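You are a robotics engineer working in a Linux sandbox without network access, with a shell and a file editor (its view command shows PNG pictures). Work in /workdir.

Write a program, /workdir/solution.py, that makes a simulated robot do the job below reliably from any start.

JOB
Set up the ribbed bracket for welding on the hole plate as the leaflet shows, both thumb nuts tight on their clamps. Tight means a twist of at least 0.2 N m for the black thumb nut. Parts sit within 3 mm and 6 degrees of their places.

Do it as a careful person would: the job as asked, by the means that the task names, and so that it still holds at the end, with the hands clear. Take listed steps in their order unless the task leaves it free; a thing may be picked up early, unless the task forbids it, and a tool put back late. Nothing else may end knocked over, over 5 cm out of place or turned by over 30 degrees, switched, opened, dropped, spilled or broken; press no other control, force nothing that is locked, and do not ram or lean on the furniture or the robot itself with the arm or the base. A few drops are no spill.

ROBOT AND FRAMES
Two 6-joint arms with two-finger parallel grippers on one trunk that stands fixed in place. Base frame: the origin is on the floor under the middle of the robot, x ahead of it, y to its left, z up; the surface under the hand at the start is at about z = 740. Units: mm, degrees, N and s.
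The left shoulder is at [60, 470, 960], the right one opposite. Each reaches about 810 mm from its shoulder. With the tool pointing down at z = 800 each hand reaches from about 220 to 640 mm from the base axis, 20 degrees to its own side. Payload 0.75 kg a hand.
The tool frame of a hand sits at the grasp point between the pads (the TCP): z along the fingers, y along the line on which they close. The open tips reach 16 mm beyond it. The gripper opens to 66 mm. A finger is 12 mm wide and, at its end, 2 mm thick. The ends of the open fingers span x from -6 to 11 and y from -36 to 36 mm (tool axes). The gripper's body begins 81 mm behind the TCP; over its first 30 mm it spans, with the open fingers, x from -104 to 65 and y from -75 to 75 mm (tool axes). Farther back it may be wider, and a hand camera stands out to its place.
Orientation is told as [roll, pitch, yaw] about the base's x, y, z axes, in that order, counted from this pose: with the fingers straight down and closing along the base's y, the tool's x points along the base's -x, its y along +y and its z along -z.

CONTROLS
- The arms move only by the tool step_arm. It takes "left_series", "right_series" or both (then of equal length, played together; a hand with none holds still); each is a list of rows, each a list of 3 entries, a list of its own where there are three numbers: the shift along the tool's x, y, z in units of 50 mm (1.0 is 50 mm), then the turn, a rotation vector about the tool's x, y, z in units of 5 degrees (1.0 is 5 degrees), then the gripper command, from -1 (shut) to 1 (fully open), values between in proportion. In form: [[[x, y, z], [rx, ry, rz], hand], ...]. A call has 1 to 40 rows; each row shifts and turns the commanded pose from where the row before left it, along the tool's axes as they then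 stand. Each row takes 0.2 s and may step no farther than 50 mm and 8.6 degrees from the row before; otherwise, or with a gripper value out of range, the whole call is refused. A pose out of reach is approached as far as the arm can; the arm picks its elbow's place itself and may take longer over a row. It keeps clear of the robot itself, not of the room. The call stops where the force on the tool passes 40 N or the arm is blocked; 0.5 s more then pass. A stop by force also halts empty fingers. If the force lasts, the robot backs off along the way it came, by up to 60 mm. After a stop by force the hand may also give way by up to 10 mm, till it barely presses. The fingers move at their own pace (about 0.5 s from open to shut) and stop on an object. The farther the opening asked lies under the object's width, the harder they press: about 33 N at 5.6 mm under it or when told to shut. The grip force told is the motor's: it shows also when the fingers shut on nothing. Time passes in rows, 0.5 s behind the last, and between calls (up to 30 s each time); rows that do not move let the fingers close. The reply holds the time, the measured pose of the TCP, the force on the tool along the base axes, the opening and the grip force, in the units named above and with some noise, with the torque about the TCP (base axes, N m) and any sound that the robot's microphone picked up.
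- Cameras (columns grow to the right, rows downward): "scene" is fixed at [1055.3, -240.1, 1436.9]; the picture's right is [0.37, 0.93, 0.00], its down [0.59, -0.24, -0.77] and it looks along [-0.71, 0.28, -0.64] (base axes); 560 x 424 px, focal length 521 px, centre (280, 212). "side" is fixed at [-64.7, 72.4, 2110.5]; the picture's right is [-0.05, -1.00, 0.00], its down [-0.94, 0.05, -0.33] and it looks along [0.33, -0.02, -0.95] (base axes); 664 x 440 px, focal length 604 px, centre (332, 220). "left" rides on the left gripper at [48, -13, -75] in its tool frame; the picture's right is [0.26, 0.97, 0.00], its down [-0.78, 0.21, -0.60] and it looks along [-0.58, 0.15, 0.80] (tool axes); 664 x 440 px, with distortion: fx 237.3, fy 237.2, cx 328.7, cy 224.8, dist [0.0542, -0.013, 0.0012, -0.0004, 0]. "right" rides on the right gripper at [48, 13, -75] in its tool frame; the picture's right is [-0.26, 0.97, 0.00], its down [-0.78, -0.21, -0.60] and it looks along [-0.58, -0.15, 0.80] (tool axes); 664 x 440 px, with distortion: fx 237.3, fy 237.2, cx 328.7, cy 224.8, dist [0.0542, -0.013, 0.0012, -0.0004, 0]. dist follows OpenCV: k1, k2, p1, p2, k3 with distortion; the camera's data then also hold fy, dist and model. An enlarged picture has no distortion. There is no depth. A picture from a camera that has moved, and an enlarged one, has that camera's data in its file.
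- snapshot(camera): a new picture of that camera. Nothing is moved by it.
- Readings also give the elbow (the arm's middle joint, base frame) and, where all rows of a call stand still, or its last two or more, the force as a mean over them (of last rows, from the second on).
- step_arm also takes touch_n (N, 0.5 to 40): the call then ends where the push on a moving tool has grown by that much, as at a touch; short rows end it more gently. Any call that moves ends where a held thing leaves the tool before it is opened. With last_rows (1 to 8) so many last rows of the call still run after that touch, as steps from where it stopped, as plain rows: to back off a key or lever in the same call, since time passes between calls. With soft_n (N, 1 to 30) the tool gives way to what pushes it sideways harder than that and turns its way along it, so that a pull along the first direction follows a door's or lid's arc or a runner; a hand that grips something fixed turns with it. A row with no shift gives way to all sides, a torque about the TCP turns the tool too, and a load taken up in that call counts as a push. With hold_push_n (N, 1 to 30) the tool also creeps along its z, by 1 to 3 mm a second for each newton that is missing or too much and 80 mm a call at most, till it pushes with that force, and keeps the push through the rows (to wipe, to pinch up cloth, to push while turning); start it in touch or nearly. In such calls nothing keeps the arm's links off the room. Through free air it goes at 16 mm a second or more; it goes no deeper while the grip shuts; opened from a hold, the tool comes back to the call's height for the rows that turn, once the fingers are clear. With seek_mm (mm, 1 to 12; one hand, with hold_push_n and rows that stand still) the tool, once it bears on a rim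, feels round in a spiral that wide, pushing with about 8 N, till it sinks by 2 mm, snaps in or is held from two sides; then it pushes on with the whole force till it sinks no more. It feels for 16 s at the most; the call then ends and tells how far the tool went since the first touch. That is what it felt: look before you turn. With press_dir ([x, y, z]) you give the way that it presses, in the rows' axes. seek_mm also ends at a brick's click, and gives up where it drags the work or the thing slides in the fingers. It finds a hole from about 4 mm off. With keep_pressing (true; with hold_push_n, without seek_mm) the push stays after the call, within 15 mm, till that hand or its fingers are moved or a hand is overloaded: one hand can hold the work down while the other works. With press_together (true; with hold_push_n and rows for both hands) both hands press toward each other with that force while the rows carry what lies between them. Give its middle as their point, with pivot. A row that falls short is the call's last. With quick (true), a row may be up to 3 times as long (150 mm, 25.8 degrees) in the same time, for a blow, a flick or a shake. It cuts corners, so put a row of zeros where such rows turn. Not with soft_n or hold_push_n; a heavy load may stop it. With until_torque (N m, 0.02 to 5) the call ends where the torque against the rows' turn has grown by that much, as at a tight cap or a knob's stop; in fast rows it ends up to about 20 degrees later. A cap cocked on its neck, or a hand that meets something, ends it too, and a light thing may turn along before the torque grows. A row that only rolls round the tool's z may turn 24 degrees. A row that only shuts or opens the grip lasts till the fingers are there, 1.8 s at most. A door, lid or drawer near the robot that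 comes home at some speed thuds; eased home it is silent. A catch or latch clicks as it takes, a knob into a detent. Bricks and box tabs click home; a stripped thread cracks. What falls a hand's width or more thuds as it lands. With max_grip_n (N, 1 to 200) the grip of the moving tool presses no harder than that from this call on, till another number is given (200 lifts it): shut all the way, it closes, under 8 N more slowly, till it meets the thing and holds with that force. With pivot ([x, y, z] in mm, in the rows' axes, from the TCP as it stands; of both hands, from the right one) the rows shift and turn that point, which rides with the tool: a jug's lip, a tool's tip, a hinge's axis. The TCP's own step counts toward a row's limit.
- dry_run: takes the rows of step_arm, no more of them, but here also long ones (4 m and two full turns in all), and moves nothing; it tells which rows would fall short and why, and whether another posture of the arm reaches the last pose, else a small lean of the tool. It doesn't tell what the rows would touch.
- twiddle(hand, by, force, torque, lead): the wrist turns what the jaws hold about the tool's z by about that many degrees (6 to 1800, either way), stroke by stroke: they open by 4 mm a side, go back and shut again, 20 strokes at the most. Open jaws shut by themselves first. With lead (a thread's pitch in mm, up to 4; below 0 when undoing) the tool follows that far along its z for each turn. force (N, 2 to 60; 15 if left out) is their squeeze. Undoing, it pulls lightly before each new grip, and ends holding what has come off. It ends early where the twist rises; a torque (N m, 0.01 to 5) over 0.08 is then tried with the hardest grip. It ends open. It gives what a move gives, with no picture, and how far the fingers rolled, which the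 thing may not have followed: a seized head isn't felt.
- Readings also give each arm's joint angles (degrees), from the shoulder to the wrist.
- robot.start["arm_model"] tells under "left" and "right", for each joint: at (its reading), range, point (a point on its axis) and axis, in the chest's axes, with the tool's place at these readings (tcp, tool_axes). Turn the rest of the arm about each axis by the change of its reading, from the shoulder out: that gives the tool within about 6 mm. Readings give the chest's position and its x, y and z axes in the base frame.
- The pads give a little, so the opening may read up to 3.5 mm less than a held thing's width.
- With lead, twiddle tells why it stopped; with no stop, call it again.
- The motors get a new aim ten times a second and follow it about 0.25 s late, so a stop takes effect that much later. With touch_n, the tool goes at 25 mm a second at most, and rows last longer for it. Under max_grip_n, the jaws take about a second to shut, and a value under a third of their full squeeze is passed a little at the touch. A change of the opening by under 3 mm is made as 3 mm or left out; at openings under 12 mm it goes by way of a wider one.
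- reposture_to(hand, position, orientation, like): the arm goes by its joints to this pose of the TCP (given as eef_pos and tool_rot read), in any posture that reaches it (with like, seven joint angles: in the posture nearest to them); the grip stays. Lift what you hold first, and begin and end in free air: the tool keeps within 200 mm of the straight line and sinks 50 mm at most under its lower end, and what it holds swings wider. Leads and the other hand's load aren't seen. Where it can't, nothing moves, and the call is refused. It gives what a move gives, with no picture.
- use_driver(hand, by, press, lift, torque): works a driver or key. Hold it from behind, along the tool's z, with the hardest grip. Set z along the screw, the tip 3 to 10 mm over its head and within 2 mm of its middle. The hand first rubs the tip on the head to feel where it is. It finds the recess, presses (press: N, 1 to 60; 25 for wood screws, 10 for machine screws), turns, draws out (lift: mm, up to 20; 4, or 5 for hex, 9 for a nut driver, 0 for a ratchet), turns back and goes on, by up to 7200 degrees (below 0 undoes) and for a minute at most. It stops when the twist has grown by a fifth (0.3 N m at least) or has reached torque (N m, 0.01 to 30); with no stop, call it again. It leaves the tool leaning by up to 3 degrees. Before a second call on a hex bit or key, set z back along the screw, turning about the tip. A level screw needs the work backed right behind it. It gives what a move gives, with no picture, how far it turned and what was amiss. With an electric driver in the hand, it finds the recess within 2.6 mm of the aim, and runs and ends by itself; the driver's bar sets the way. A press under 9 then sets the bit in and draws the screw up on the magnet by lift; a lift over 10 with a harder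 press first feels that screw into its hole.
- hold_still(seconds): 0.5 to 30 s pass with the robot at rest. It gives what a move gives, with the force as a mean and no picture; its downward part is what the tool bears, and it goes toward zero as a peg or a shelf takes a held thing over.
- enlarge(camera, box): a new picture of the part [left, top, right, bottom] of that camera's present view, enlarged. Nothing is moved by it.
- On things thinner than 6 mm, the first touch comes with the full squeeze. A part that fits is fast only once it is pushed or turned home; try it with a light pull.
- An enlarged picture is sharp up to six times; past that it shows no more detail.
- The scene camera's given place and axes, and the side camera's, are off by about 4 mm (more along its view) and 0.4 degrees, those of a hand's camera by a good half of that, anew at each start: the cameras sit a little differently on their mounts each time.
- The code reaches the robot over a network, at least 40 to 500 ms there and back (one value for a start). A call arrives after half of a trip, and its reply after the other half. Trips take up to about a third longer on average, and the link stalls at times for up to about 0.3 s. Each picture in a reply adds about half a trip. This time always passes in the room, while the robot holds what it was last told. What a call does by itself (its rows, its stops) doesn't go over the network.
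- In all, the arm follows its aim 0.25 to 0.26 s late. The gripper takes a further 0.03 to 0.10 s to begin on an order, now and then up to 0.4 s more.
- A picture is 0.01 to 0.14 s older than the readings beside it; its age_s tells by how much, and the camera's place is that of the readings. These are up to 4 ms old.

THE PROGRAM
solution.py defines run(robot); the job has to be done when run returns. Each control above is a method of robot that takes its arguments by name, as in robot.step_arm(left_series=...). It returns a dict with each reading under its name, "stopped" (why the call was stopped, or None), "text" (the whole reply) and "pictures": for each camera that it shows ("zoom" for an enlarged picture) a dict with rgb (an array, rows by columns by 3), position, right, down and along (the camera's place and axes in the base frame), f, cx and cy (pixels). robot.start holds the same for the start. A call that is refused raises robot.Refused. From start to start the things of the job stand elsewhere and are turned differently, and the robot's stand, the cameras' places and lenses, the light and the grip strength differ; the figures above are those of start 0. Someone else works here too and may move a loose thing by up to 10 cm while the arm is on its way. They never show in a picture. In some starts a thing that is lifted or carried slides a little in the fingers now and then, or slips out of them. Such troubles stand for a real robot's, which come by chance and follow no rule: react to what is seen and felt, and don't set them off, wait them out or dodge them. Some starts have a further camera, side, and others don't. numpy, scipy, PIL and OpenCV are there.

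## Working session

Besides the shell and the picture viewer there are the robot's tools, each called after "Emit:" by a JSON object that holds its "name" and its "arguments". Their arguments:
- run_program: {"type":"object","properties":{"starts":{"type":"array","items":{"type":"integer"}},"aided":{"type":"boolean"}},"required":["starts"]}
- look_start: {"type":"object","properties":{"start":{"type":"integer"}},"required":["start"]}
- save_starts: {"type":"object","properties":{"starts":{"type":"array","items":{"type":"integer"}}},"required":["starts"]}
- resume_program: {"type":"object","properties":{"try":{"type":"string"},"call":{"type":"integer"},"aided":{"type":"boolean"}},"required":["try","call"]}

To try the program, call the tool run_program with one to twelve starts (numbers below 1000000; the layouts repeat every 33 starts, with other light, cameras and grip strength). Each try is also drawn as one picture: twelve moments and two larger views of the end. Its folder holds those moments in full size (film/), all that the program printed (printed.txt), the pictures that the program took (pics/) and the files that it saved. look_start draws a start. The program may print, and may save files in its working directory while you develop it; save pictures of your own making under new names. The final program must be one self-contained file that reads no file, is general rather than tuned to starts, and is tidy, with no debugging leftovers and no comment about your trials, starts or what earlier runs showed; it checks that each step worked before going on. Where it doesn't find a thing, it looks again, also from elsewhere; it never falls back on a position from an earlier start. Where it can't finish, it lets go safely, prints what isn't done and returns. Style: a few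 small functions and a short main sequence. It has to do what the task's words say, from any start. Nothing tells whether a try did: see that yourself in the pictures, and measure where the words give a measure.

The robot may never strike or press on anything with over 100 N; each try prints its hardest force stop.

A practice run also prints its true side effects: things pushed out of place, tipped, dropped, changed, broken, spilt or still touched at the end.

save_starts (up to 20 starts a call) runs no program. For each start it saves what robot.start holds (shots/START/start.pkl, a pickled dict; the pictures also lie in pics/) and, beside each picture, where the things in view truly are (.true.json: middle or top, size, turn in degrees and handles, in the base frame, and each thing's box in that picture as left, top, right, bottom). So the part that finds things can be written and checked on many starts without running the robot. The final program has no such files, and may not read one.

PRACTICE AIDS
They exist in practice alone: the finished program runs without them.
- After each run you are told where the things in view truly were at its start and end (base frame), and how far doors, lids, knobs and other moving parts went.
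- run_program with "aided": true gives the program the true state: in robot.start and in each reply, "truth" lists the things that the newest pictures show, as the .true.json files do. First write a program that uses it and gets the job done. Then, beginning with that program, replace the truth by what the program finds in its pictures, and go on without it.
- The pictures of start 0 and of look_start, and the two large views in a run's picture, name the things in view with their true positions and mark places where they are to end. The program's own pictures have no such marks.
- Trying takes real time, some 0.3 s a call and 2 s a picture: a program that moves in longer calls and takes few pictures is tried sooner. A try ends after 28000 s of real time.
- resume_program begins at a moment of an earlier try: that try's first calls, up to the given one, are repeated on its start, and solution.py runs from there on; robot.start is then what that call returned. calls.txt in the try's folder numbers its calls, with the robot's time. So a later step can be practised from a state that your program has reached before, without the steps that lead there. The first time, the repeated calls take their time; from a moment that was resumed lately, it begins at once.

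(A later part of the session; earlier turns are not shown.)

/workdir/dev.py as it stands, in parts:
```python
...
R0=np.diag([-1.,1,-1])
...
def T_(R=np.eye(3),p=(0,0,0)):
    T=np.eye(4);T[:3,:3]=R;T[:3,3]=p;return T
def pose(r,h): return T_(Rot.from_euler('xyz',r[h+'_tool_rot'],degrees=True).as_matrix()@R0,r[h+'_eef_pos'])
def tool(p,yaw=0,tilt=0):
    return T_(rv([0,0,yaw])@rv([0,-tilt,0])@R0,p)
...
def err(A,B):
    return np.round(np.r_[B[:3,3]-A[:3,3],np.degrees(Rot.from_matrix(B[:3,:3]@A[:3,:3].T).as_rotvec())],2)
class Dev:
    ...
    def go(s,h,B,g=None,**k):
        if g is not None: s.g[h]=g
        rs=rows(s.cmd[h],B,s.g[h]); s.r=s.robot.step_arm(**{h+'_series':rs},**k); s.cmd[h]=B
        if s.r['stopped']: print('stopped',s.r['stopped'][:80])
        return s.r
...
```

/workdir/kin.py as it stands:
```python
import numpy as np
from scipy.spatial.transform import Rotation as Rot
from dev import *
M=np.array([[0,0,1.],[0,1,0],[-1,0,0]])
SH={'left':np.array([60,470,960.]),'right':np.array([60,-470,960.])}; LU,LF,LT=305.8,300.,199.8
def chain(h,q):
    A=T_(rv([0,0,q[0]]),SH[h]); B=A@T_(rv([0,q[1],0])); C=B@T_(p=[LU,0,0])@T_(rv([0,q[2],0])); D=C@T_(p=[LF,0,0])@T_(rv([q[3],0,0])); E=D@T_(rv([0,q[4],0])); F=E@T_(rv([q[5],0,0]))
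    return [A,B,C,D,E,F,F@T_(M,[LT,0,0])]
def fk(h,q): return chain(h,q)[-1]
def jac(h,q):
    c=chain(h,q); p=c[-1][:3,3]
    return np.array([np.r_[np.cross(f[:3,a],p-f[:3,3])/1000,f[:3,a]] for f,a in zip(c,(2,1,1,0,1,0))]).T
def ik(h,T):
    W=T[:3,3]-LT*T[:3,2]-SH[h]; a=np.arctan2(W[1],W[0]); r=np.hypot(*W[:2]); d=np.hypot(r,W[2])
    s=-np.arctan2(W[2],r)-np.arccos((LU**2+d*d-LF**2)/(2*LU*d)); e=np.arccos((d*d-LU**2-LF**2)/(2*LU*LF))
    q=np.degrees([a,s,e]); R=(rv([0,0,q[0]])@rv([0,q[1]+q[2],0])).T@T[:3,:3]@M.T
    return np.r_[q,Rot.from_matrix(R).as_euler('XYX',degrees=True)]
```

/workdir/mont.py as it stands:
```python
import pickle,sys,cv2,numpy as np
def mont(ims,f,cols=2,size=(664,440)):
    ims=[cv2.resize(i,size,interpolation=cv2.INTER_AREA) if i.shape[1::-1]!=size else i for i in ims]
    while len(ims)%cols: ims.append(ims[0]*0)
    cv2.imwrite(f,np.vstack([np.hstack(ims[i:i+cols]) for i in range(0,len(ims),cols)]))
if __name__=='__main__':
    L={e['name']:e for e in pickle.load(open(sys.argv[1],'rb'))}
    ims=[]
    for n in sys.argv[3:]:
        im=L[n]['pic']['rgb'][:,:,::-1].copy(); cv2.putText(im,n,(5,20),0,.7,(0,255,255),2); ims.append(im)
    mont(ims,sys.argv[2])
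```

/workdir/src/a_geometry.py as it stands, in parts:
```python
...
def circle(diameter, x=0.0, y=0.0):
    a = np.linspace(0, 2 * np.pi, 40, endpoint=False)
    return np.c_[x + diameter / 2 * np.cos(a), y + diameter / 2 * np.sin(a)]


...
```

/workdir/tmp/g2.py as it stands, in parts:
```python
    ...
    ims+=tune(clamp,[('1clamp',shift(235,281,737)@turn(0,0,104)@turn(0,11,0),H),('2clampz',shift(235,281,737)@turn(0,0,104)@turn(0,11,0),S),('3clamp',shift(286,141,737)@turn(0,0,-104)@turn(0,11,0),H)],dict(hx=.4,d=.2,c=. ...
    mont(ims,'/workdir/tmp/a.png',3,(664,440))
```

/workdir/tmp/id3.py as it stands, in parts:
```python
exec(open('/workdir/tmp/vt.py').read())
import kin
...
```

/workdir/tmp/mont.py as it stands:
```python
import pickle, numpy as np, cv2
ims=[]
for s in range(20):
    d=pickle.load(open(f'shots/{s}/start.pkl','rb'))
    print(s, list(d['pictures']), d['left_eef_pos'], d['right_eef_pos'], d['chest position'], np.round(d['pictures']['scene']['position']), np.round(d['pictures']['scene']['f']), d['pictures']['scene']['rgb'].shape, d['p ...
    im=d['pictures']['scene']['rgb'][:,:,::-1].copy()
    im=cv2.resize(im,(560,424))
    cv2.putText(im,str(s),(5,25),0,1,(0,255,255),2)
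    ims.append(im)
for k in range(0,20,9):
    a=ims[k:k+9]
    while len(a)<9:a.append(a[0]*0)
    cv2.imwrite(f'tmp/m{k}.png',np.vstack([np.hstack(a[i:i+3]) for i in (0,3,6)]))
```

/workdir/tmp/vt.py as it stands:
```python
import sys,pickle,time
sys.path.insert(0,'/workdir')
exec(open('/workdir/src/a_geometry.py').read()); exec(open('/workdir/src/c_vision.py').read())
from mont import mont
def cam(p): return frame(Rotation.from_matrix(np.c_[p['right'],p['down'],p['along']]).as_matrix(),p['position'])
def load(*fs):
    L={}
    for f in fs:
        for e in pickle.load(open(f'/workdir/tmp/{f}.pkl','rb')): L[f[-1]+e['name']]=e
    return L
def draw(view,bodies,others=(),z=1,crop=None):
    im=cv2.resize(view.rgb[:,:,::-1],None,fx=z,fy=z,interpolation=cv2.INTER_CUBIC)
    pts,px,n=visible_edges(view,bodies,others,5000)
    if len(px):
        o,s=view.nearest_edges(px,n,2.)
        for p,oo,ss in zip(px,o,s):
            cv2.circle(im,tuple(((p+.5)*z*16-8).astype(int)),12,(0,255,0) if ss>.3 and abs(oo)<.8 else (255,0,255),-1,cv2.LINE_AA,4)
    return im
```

Emit:
{"name": "run_program", "arguments": {"starts": [0], "aided": true}}

```text
start 0: the program ran to its end; ended at 122 s after 96 calls; force stops 0; side effects: none; picture: runs/009_start0/film.png
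truly, at the start (base frame, mm): copper backing plate middle [326.0, -276.0, 752.0], turned -93.0 degrees; bracket foot plate middle [429.0, -237.0, 752.0], turned -91.0 degrees; bracket top plate middle [527.0, -256.0, 753.0], turned -91.0 degrees; bracket web middle [420.0, 360.0, 775.0], turned -90.0 degrees; bracket rib middle [498.0, 426.0, 770.0], turned 0.0 degrees; bracket rib middle [498.0, 382.0, 770.0], turned 0.0 degrees; bracket rib middle [498.0, 338.0, 770.0], turned 0.0 degrees; bracket rib middle [498.0, 294.0, 770.0], turned 0.0 degrees; locating pin middle [228.0, 166.0, 766.0], turned -54.0 degrees; weld boss middle [338.0, 347.0, 750.0], turned -36.0 degrees; strap clamp middle [233.0, 288.0, 747.0], turned -76.0 degrees; locating pin middle [301.0, 48.0, 766.0], turned 130.0 degrees; weld boss middle [558.0, 50.0, 750.0], turned 126.0 degrees; strap clamp middle [270.0, 5.0, 747.0], turned 172.0 degrees; black thumb nut middle [363.0, 268.0, 748.0], turned -171.0 degrees; black thumb nut middle [298.0, -61.0, 748.0], turned -66.0 degrees
truly, at the end (base frame, mm): copper backing plate middle [326.0, -276.0, 752.0], turned -93.0 degrees; bracket foot plate middle [429.0, -237.0, 752.0], turned -91.0 degrees; bracket top plate middle [527.0, -256.0, 753.0], turned -91.0 degrees; bracket web middle [420.0, 360.0, 775.0], turned -90.0 degrees; bracket rib middle [498.0, 426.0, 770.0], turned 0.0 degrees; bracket rib middle [498.0, 382.0, 770.0], turned 0.0 degrees; bracket rib middle [498.0, 338.0, 770.0], turned 0.0 degrees; bracket rib middle [498.0, 294.0, 770.0], turned 0.0 degrees; locating pin middle [228.0, 166.0, 766.0], turned -54.0 degrees; weld boss middle [338.0, 347.0, 750.0], turned -36.0 degrees; strap clamp middle [233.0, 288.0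, 747.0], turned -76.0 degrees; locating pin middle [301.0, 48.0, 766.0], turned 130.0 degrees; weld boss middle [558.0, 50.0, 750.0], turned 126.0 degrees; strap clamp middle [270.0, 5.0, 747.0], turned 172.0 degrees; black thumb nut middle [363.0, 268.0, 748.0], turned -171.0 degrees; black thumb nut middle [298.0, -61.0, 748.0], turned -66.0 degrees
stopped stopped in row 1 (left hand): the force on the tool changed by as much as was as
t: 121.8
left_eef_pos: [473.0, 109.5, 784.9]
left_tool_rot: [0.1, -20.3, -69.4]
left_contact_force: [5.2, -4.6, 1.9]
left_torque: [0.19, -0.12, 0.09]
left_gripper_width: 65.5
left_finger_force: 0.0
left_joint angles: [37.3, 41.5, 0.0, 83.8, 16.9, 38.6, -43.9]
left_elbow: [253.1, 321.9, 1145.0]
right_eef_pos: [350.9, -29.0, 1008.2]
right_tool_rot: [-0.8, 0.4, 0.4]
right_contact_force: [-0.2, 0.5, 0.3]
right_torque: [-0.02, 0.02, 0.02]
right_gripper_width: 65.9
right_finger_force: 0.1
right_joint angles: [56.6, 39.5, 0.0, 40.1, -0.1, 101.3, 56.2]
right_elbow: [189.8, -271.9, 1154.0]
left joints allow a turn about the tool's z of: [130.0, -220.0]
chest position: [-0.2, -0.1, 960.0]
chest axes: [[1.0, 0.0, 0.0002], [0.0, 1.0, 0.0], [-0.0002, 0.0, 1.0]]
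stopped in row 1 (left hand): the force on the tool changed by as much as was asked; the commanded pose now lies on the row's line, as far along as the tool got
```

```bash
cd /workdir; cat > tmp/id4.py <<'E'
exec(open('/workdir/tmp/vt.py').read())
from kin import *
np.set_printoptions(suppress=True,linewidth=200,precision=2)
rec=pickle.load(open('tmp/id2_1055.pkl','rb'))
qc=np.array([ik('left',e['cmd']) for e in rec]); q=np.array([ik('left',pose(e['r'],'left')) for e in rec]); n=sum(e['tag']!='dither' for e in rec)
ims=[]
for j in range(6):
    im=np.full((300,640,3),255,np.uint8); lo=min(q[:n,j].min(),qc[:n,j].min()); hi=max(q[:n,j].max(),qc[:n,j].max())
    for g in np.arange(np.ceil(lo*2)/2,hi,.5): cv2.line(im,(0,int(290-(g-lo)/(hi-lo)*280)),(640,int(290-(g-lo)/(hi-lo)*280)),(220,220,220))
    for arr,c in((qc,(255,0,0)),(q,(0,0,255))):
        for i in range(n): cv2.circle(im,(10+i*8,int(290-(arr[i,j]-lo)/(hi-lo)*280)),2,c,-1)
    cv2.putText(im,str(j),(5,20),0,.7,0); ims.append(im)
mont(ims,'tmp/a.png',2,(640,300))
print((q-qc)[n:].T)
E
python3 tmp/id4.py
```

```text
[[ 0.03 -0.13 -0.24 -0.14 -0.05 -0.08 -0.12 -0.02  0.06 -0.06 -0.21 -0.09 -0.28 -0.24 -0.16 -0.01]
 [ 0.75  0.92  1.05  0.51  0.77  0.91  0.49  0.27  0.6   0.93  0.43  0.12  0.57  0.21  0.38  0.17]
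 [-0.6  -0.67 -0.46 -0.01 -0.41 -0.45 -0.35 -0.13 -0.21  0.14  0.19  0.17 -0.12  0.27  0.12  0.3 ]
 [ 0.65  0.46  0.39  0.38  0.66  0.49  0.71  0.33  0.28  0.4   0.49  0.36  0.29  0.4   0.35  0.32]
 [ 0.34  0.58  0.2   0.23  0.11  0.46  0.53  0.35  0.1  -0.03 -0.1   0.42 -0.14  0.01 -0.25  0.27]
 [-0.62 -0.14 -0.49 -0.21 -0.65 -0.27 -0.77 -0.42 -0.17 -0.34 -0.8  -0.25 -0.44 -0.25 -0.59 -0.11]]
```

View /workdir/tmp/a.png

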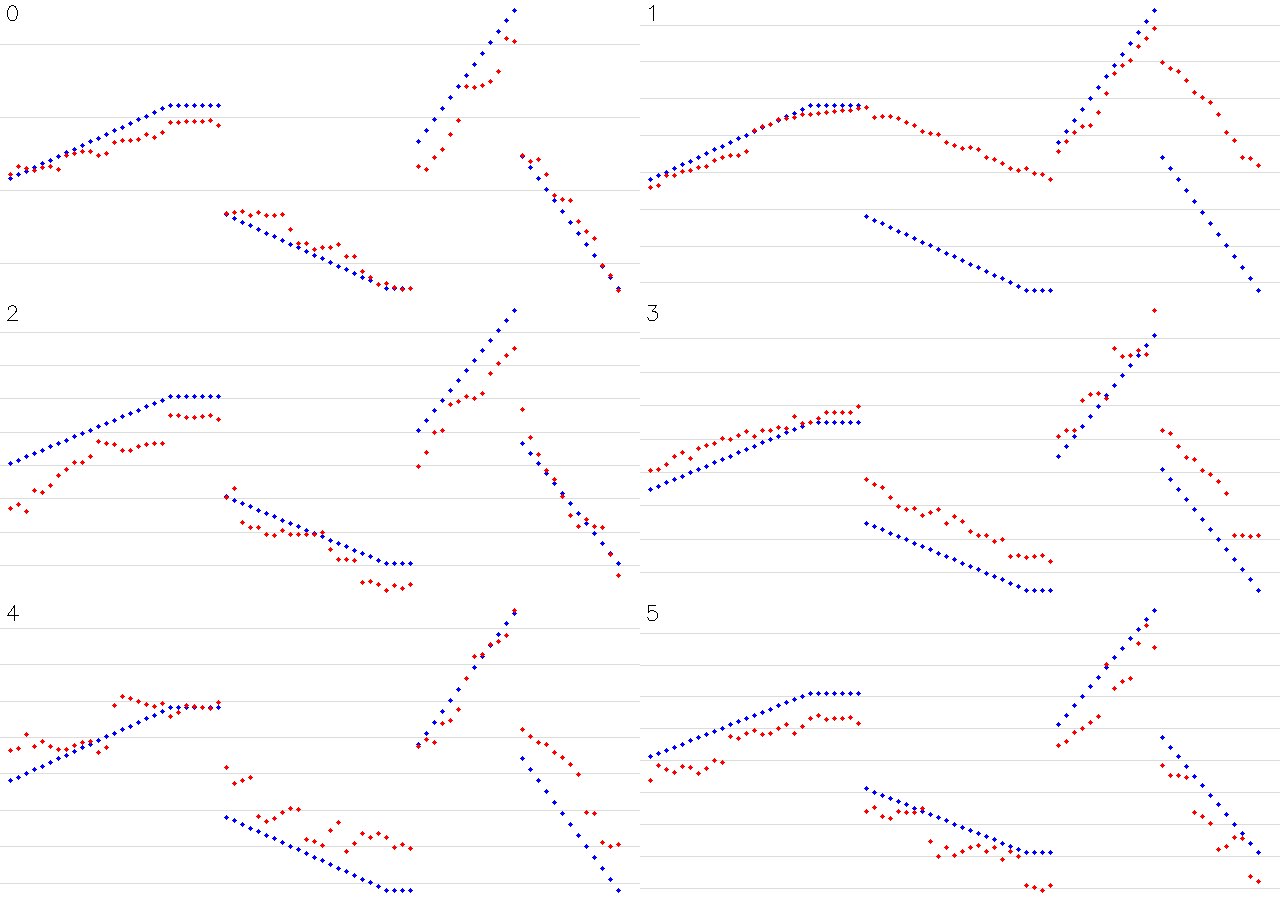

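```bash
cd /workdir; cat > solution.py <<'E'
import sys; sys.path.insert(0,'/workdir')
from kin import *
def run(robot):
    np.set_printoptions(suppress=True,linewidth=200,precision=2)
    out=open('/workdir/tmp/id5.txt','w')
    def P(*a): print(*a,file=out,flush=True)
    d=Dev(robot); L,R='left','right'
    B=tool([470,110,860],-70,20)
    def repo(B):
        t=d.r['t']; d.r=robot.reposture_to(hand=L,position=B[:3,3].tolist(),orientation=Rot.from_matrix(B[:3,:3]@R0.T).as_euler('xyz',degrees=True).tolist(),like=d.r['left_joint angles']); d.cmd[L]=B
        P('repo',round(d.r['t']-t,1),err(B,pose(d.r,L)),ik(L,pose(d.r,L))-ik(L,B))
    repo(B); repo(B); repo(T_(p=[0,0,20])@B); repo(B)
    qq=lambda: ik(L,pose(d.r,L))
    q0=ik(L,B)
    for name,rs in (('zero',[[[0,0,0],[0,0,0],1]]),('tiny',[[[.0002,0,0],[0,0,0],1]]),('tiny3',[[[-.0001,0,0],[0,0,0],1]]*3),('roll',[[[0,0,0],[0,0,.05],1],[[0,0,0],[0,0,-.05],1]])):
        for i in range(7):
            d.r=robot.step_arm(left_series=rs); P(name,err(B,pose(d.r,L))[:3],qq()-q0,np.array(d.r['left_contact_force']))
    rng=np.random.default_rng(1)
    band=np.array([.15,.9,.4,.2,.3,.25])
    for strat in 'AB':
      for k in range(4):
        T=T_(p=rng.normal(size=3)*[6,6,3])@B; d.go(L,T_(p=[0,0,15])@T); d.go(L,T); qt=ik(L,T); o=[]; last=np.sign(qt-ik(L,T_(p=[0,0,15])@T))
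        for i in range(8):
            e=err(pose(d.r,L),T); o.append(np.r_[e[:3]].round(1).tolist())
            qc=ik(L,d.cmd[L]); de=qt-qq()
            if strat=='A': qc=qc+de*.8
            else:
                rev=(np.sign(de)!=last)&(abs(de)>.08); qc=qc+de*.8*((np.sign(de)==last)|rev)+rev*np.sign(de)*band*1.5; last=np.where(rev,-last,last)
            d.go(L,fk(L,qc))
        P(strat,o)
E
```

```text
(no output)
```

Emit:
{"name": "run_program", "arguments": {"starts": [0], "aided": true}}

```text
start 0: the program ran to its end; ended at 114 s after 112 calls; force stops 0; side effects: none; picture: runs/010_start0/film.png
truly, at the start (base frame, mm): copper backing plate middle [326.0, -276.0, 752.0], turned -93.0 degrees; bracket foot plate middle [429.0, -237.0, 752.0], turned -91.0 degrees; bracket top plate middle [527.0, -256.0, 753.0], turned -91.0 degrees; bracket web middle [420.0, 360.0, 775.0], turned -90.0 degrees; bracket rib middle [498.0, 426.0, 770.0], turned 0.0 degrees; bracket rib middle [498.0, 382.0, 770.0], turned 0.0 degrees; bracket rib middle [498.0, 338.0, 770.0], turned 0.0 degrees; bracket rib middle [498.0, 294.0, 770.0], turned 0.0 degrees; locating pin middle [228.0, 166.0, 766.0], turned -54.0 degrees; weld boss middle [338.0, 347.0, 750.0], turned -36.0 degrees; strap clamp middle [233.0, 288.0, 747.0], turned -76.0 degrees; locating pin middle [301.0, 48.0, 766.0], turned 130.0 degrees; weld boss middle [558.0, 50.0, 750.0], turned 126.0 degrees; strap clamp middle [270.0, 5.0, 747.0], turned 172.0 degrees; black thumb nut middle [363.0, 268.0, 748.0], turned -171.0 degrees; black thumb nut middle [298.0, -61.0, 748.0], turned -66.0 degrees
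truly, at the end (base frame, mm): copper backing plate middle [326.0, -276.0, 752.0], turned -93.0 degrees; bracket foot plate middle [429.0, -237.0, 752.0], turned -91.0 degrees; bracket top plate middle [527.0, -256.0, 753.0], turned -91.0 degrees; bracket web middle [420.0, 360.0, 775.0], turned -90.0 degrees; bracket rib middle [498.0, 426.0, 770.0], turned 0.0 degrees; bracket rib middle [498.0, 382.0, 770.0], turned 0.0 degrees; bracket rib middle [498.0, 338.0, 770.0], turned 0.0 degrees; bracket rib middle [498.0, 294.0, 770.0], turned 0.0 degrees; locating pin middle [228.0, 166.0, 766.0], turned -54.0 degrees; weld boss middle [338.0, 347.0, 750.0], turned -36.0 degrees; strap clamp middle [233.0, 288.0, 747.0], turned -76.0 degrees; locating pin middle [301.0, 48.0, 766.0], turned 130.0 degrees; weld boss middle [558.0, 50.0, 750.0], turned 126.0 degrees; strap clamp middle [270.0, 5.0, 747.0], turned 172.0 degrees; black thumb nut middle [363.0, 268.0, 748.0], turned -171.0 degrees; black thumb nut middle [298.0, -61.0, 748.0], turned -66.0 degrees
```

```bash
cd /workdir; cat tmp/id5.txt
```

```text
repo 1.6 [-5.9   4.   -8.4   1.25  1.26 -0.26] [-0.11  0.36  0.74  0.37  0.64 -0.15]
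repo 1.0 [-4.3   2.4  -7.9   0.75  0.87 -0.2 ] [-0.08  0.41  0.69  0.05  0.06  0.09]
repo 1.0 [ -6.4    4.1  -24.1    1.54   2.18  -0.22] [-0.01  2.01  0.96 -0.24 -0.24  0.38]
repo 1.0 [-1.6   0.5  -3.5   0.47  0.47 -0.2 ] [-0.08  0.37 -0.07  0.14  0.37 -0.02]
zero [-1.6  0.6 -4. ] [-0.06  0.35  0.09  0.05  0.13 -0.01] [ 2.5 -1.6  4.1]
zero [-1.8  0.7 -4.7] [-0.05  0.44  0.05  0.03  0.23  0.02] [ 2.9 -0.7  4.5]
zero [-2.   0.8 -5. ] [-0.05  0.43  0.13  0.01  0.16  0.04] [ 1.9 -1.5  4. ]
zero [-2.1  0.9 -5.2] [-0.05  0.42  0.19 -0.    0.11  0.06] [ 0.8 -1.9  3.9]
zero [-2.1  1.  -5.4] [-0.04  0.43  0.22 -0.01  0.07  0.08] [ 0.9 -0.9  2.4]
zero [-2.1  1.1 -5.6] [-0.05  0.48  0.16  0.08  0.17  0.01] [ 0.4 -1.4  2.1]
zero [-2.2  1.1 -5.8] [-0.06  0.48  0.19  0.08  0.13  0.01] [ 0.2 -0.5  3.2]
tiny [-2.3  1.4 -6.1] [-0.01  0.49  0.23 -0.05  0.15  0.16] [ 0.5 -1.3  3.3]
tiny [-2.3  1.5 -6.3] [-0.01  0.49  0.28 -0.03  0.08  0.06] [-0.4  0.2  3.1]
tiny [-2.4  1.5 -6.5] [-0.02  0.49  0.32 -0.04  0.04  0.06] [-0.2 -0.7  3.1]
tiny [-2.4  1.4 -6.6] [-0.05  0.55  0.21  0.07  0.16 -0.05] [-0.4  0.4  2. ]
tiny [-2.4  1.4 -6.7] [-0.05  0.56  0.22  0.07  0.15 -0.04] [0.  0.2 2.8]
tiny [-2.4  1.5 -6.9] [-0.04  0.57  0.25  0.06  0.12 -0.02] [-0.2  1.2  2.1]
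tiny [-2.5  1.5 -7. ] [-0.04  0.56  0.28  0.05  0.09 -0.02] [-0.4  0.3  2.2]
tiny3 [-2.6  1.6 -7.1] [-0.04  0.54  0.33  0.04  0.06 -0.01] [ 0.2 -0.2  1.7]
tiny3 [-2.7  1.7 -7.3] [-0.    0.57  0.32 -0.07  0.11  0.11] [-1.1  0.5  2.2]
tiny3 [-2.7  1.7 -7.5] [-0.    0.59  0.33 -0.08  0.08  0.12] [-0.2 -0.1  2. ]
tiny3 [-2.8  1.8 -7.6] [-0.    0.57  0.39 -0.09  0.05  0.13] [-1.   0.   2.7]
tiny3 [-2.8  1.9 -7.9] [-0.01  0.63  0.33  0.    0.13  0.06] [-2.   0.3  2.6]
tiny3 [-2.8  1.9 -8. ] [-0.01  0.64  0.33  0.    0.11  0.07] [-0.7  0.1  1.8]
tiny3 [-2.8  2.  -8.2] [-0.    0.64  0.36 -0.01  0.08  0.09] [-1.   0.   1.8]
roll [-2.9  2.  -8.3] [-0.01  0.64  0.39 -0.01  0.05  0.09] [-1.   0.2  1.7]
roll [-2.9  2.  -8.4] [-0.02  0.63  0.42  0.02  0.   -0.03] [-0.4  1.4  1.8]
roll [-2.7  1.8 -8.5] [-0.03  0.69  0.33  0.02  0.03 -0.05] [-1.6 -0.5  1. ]
roll [-2.7  1.9 -8.5] [-0.02  0.68  0.35  0.02  0.02 -0.03] [-0.4  1.1  1.6]
roll [-2.7  1.9 -8.6] [-0.02  0.69  0.36  0.02  0.01 -0.03] [-1.   1.   1.9]
roll [-2.7  1.9 -8.7] [-0.02  0.7   0.36  0.01 -0.   -0.02] [-0.4  1.2  1.4]
roll [-2.7  1.9 -8.8] [-0.02  0.71  0.37  0.01 -0.02 -0.02] [-1.6  1.   2.7]
A [[2.6, -0.8, 7.4], [2.6, -0.9, 7.5], [1.9, -0.6, 7.1], [-1.3, -0.9, 2.4], [-1.4, -1.0, 1.9], [-0.7, -0.9, -0.6], [0.3, 0.3, -1.1], [2.1, -0.5, -0.8]]
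A [[2.7, -2.4, 8.4], [3.4, -1.6, 8.3], [1.5, -1.0, 5.9], [0.7, -0.6, 4.9], [0.1, -0.3, 1.5], [-0.9, -0.8, -0.5], [-0.9, -0.5, -1.0], [-1.0, 1.2, -1.4]]
A [[2.5, -0.3, 2.6], [1.0, -1.1, 3.7], [1.1, -1.8, 4.5], [0.9, -1.8, 4.4], [1.3, 0.3, 2.2], [1.2, 1.3, 1.4], [0.3, 1.4, 1.3], [-0.6, 0.2, 1.0]]
A [[1.1, -2.0, 3.9], [3.1, -2.5, 6.6], [2.1, -0.9, 4.7], [0.5, 0.4, 2.1], [0.7, 1.4, 1.6], [-2.3, 1.8, 1.2], [-0.6, 1.2, 1.9], [0.2, -0.9, 1.9]]
B [[1.1, -2.7, 6.0], [1.3, 0.0, 4.6], [0.7, 0.4, 0.8], [-1.3, -1.0, -1.0], [-0.6, -0.4, -1.0], [1.8, 1.4, -0.6], [1.8, 1.0, -2.0], [-2.3, -0.5, -1.6]]
B [[2.4, -1.0, 5.3], [0.4, -0.8, 3.1], [0.1, -0.1, 1.4], [-1.3, -0.3, -0.2], [-0.9, -0.4, -0.4], [1.3, 0.0, -0.3], [1.0, -0.1, 1.6], [2.1, -1.3, 0.9]]
B [[1.7, -1.9, 7.1], [0.1, -1.0, 1.7], [-0.6, -0.8, 0.9], [1.5, 1.9, -0.3], [0.1, 1.2, -0.8], [-2.2, -1.5, -1.0], [0.4, -0.7, -0.7], [0.2, 1.9, -1.1]]
B [[2.6, -1.8, 8.1], [0.0, -0.8, 0.4], [-0.2, -0.8, -0.4], [-0.6, -0.3, -0.8], [1.8, 2.8, -0.6], [1.4, 0.7, -1.1], [-2.2, -1.1, -0.8], [-1.8, 0.2, 0.0]]
```

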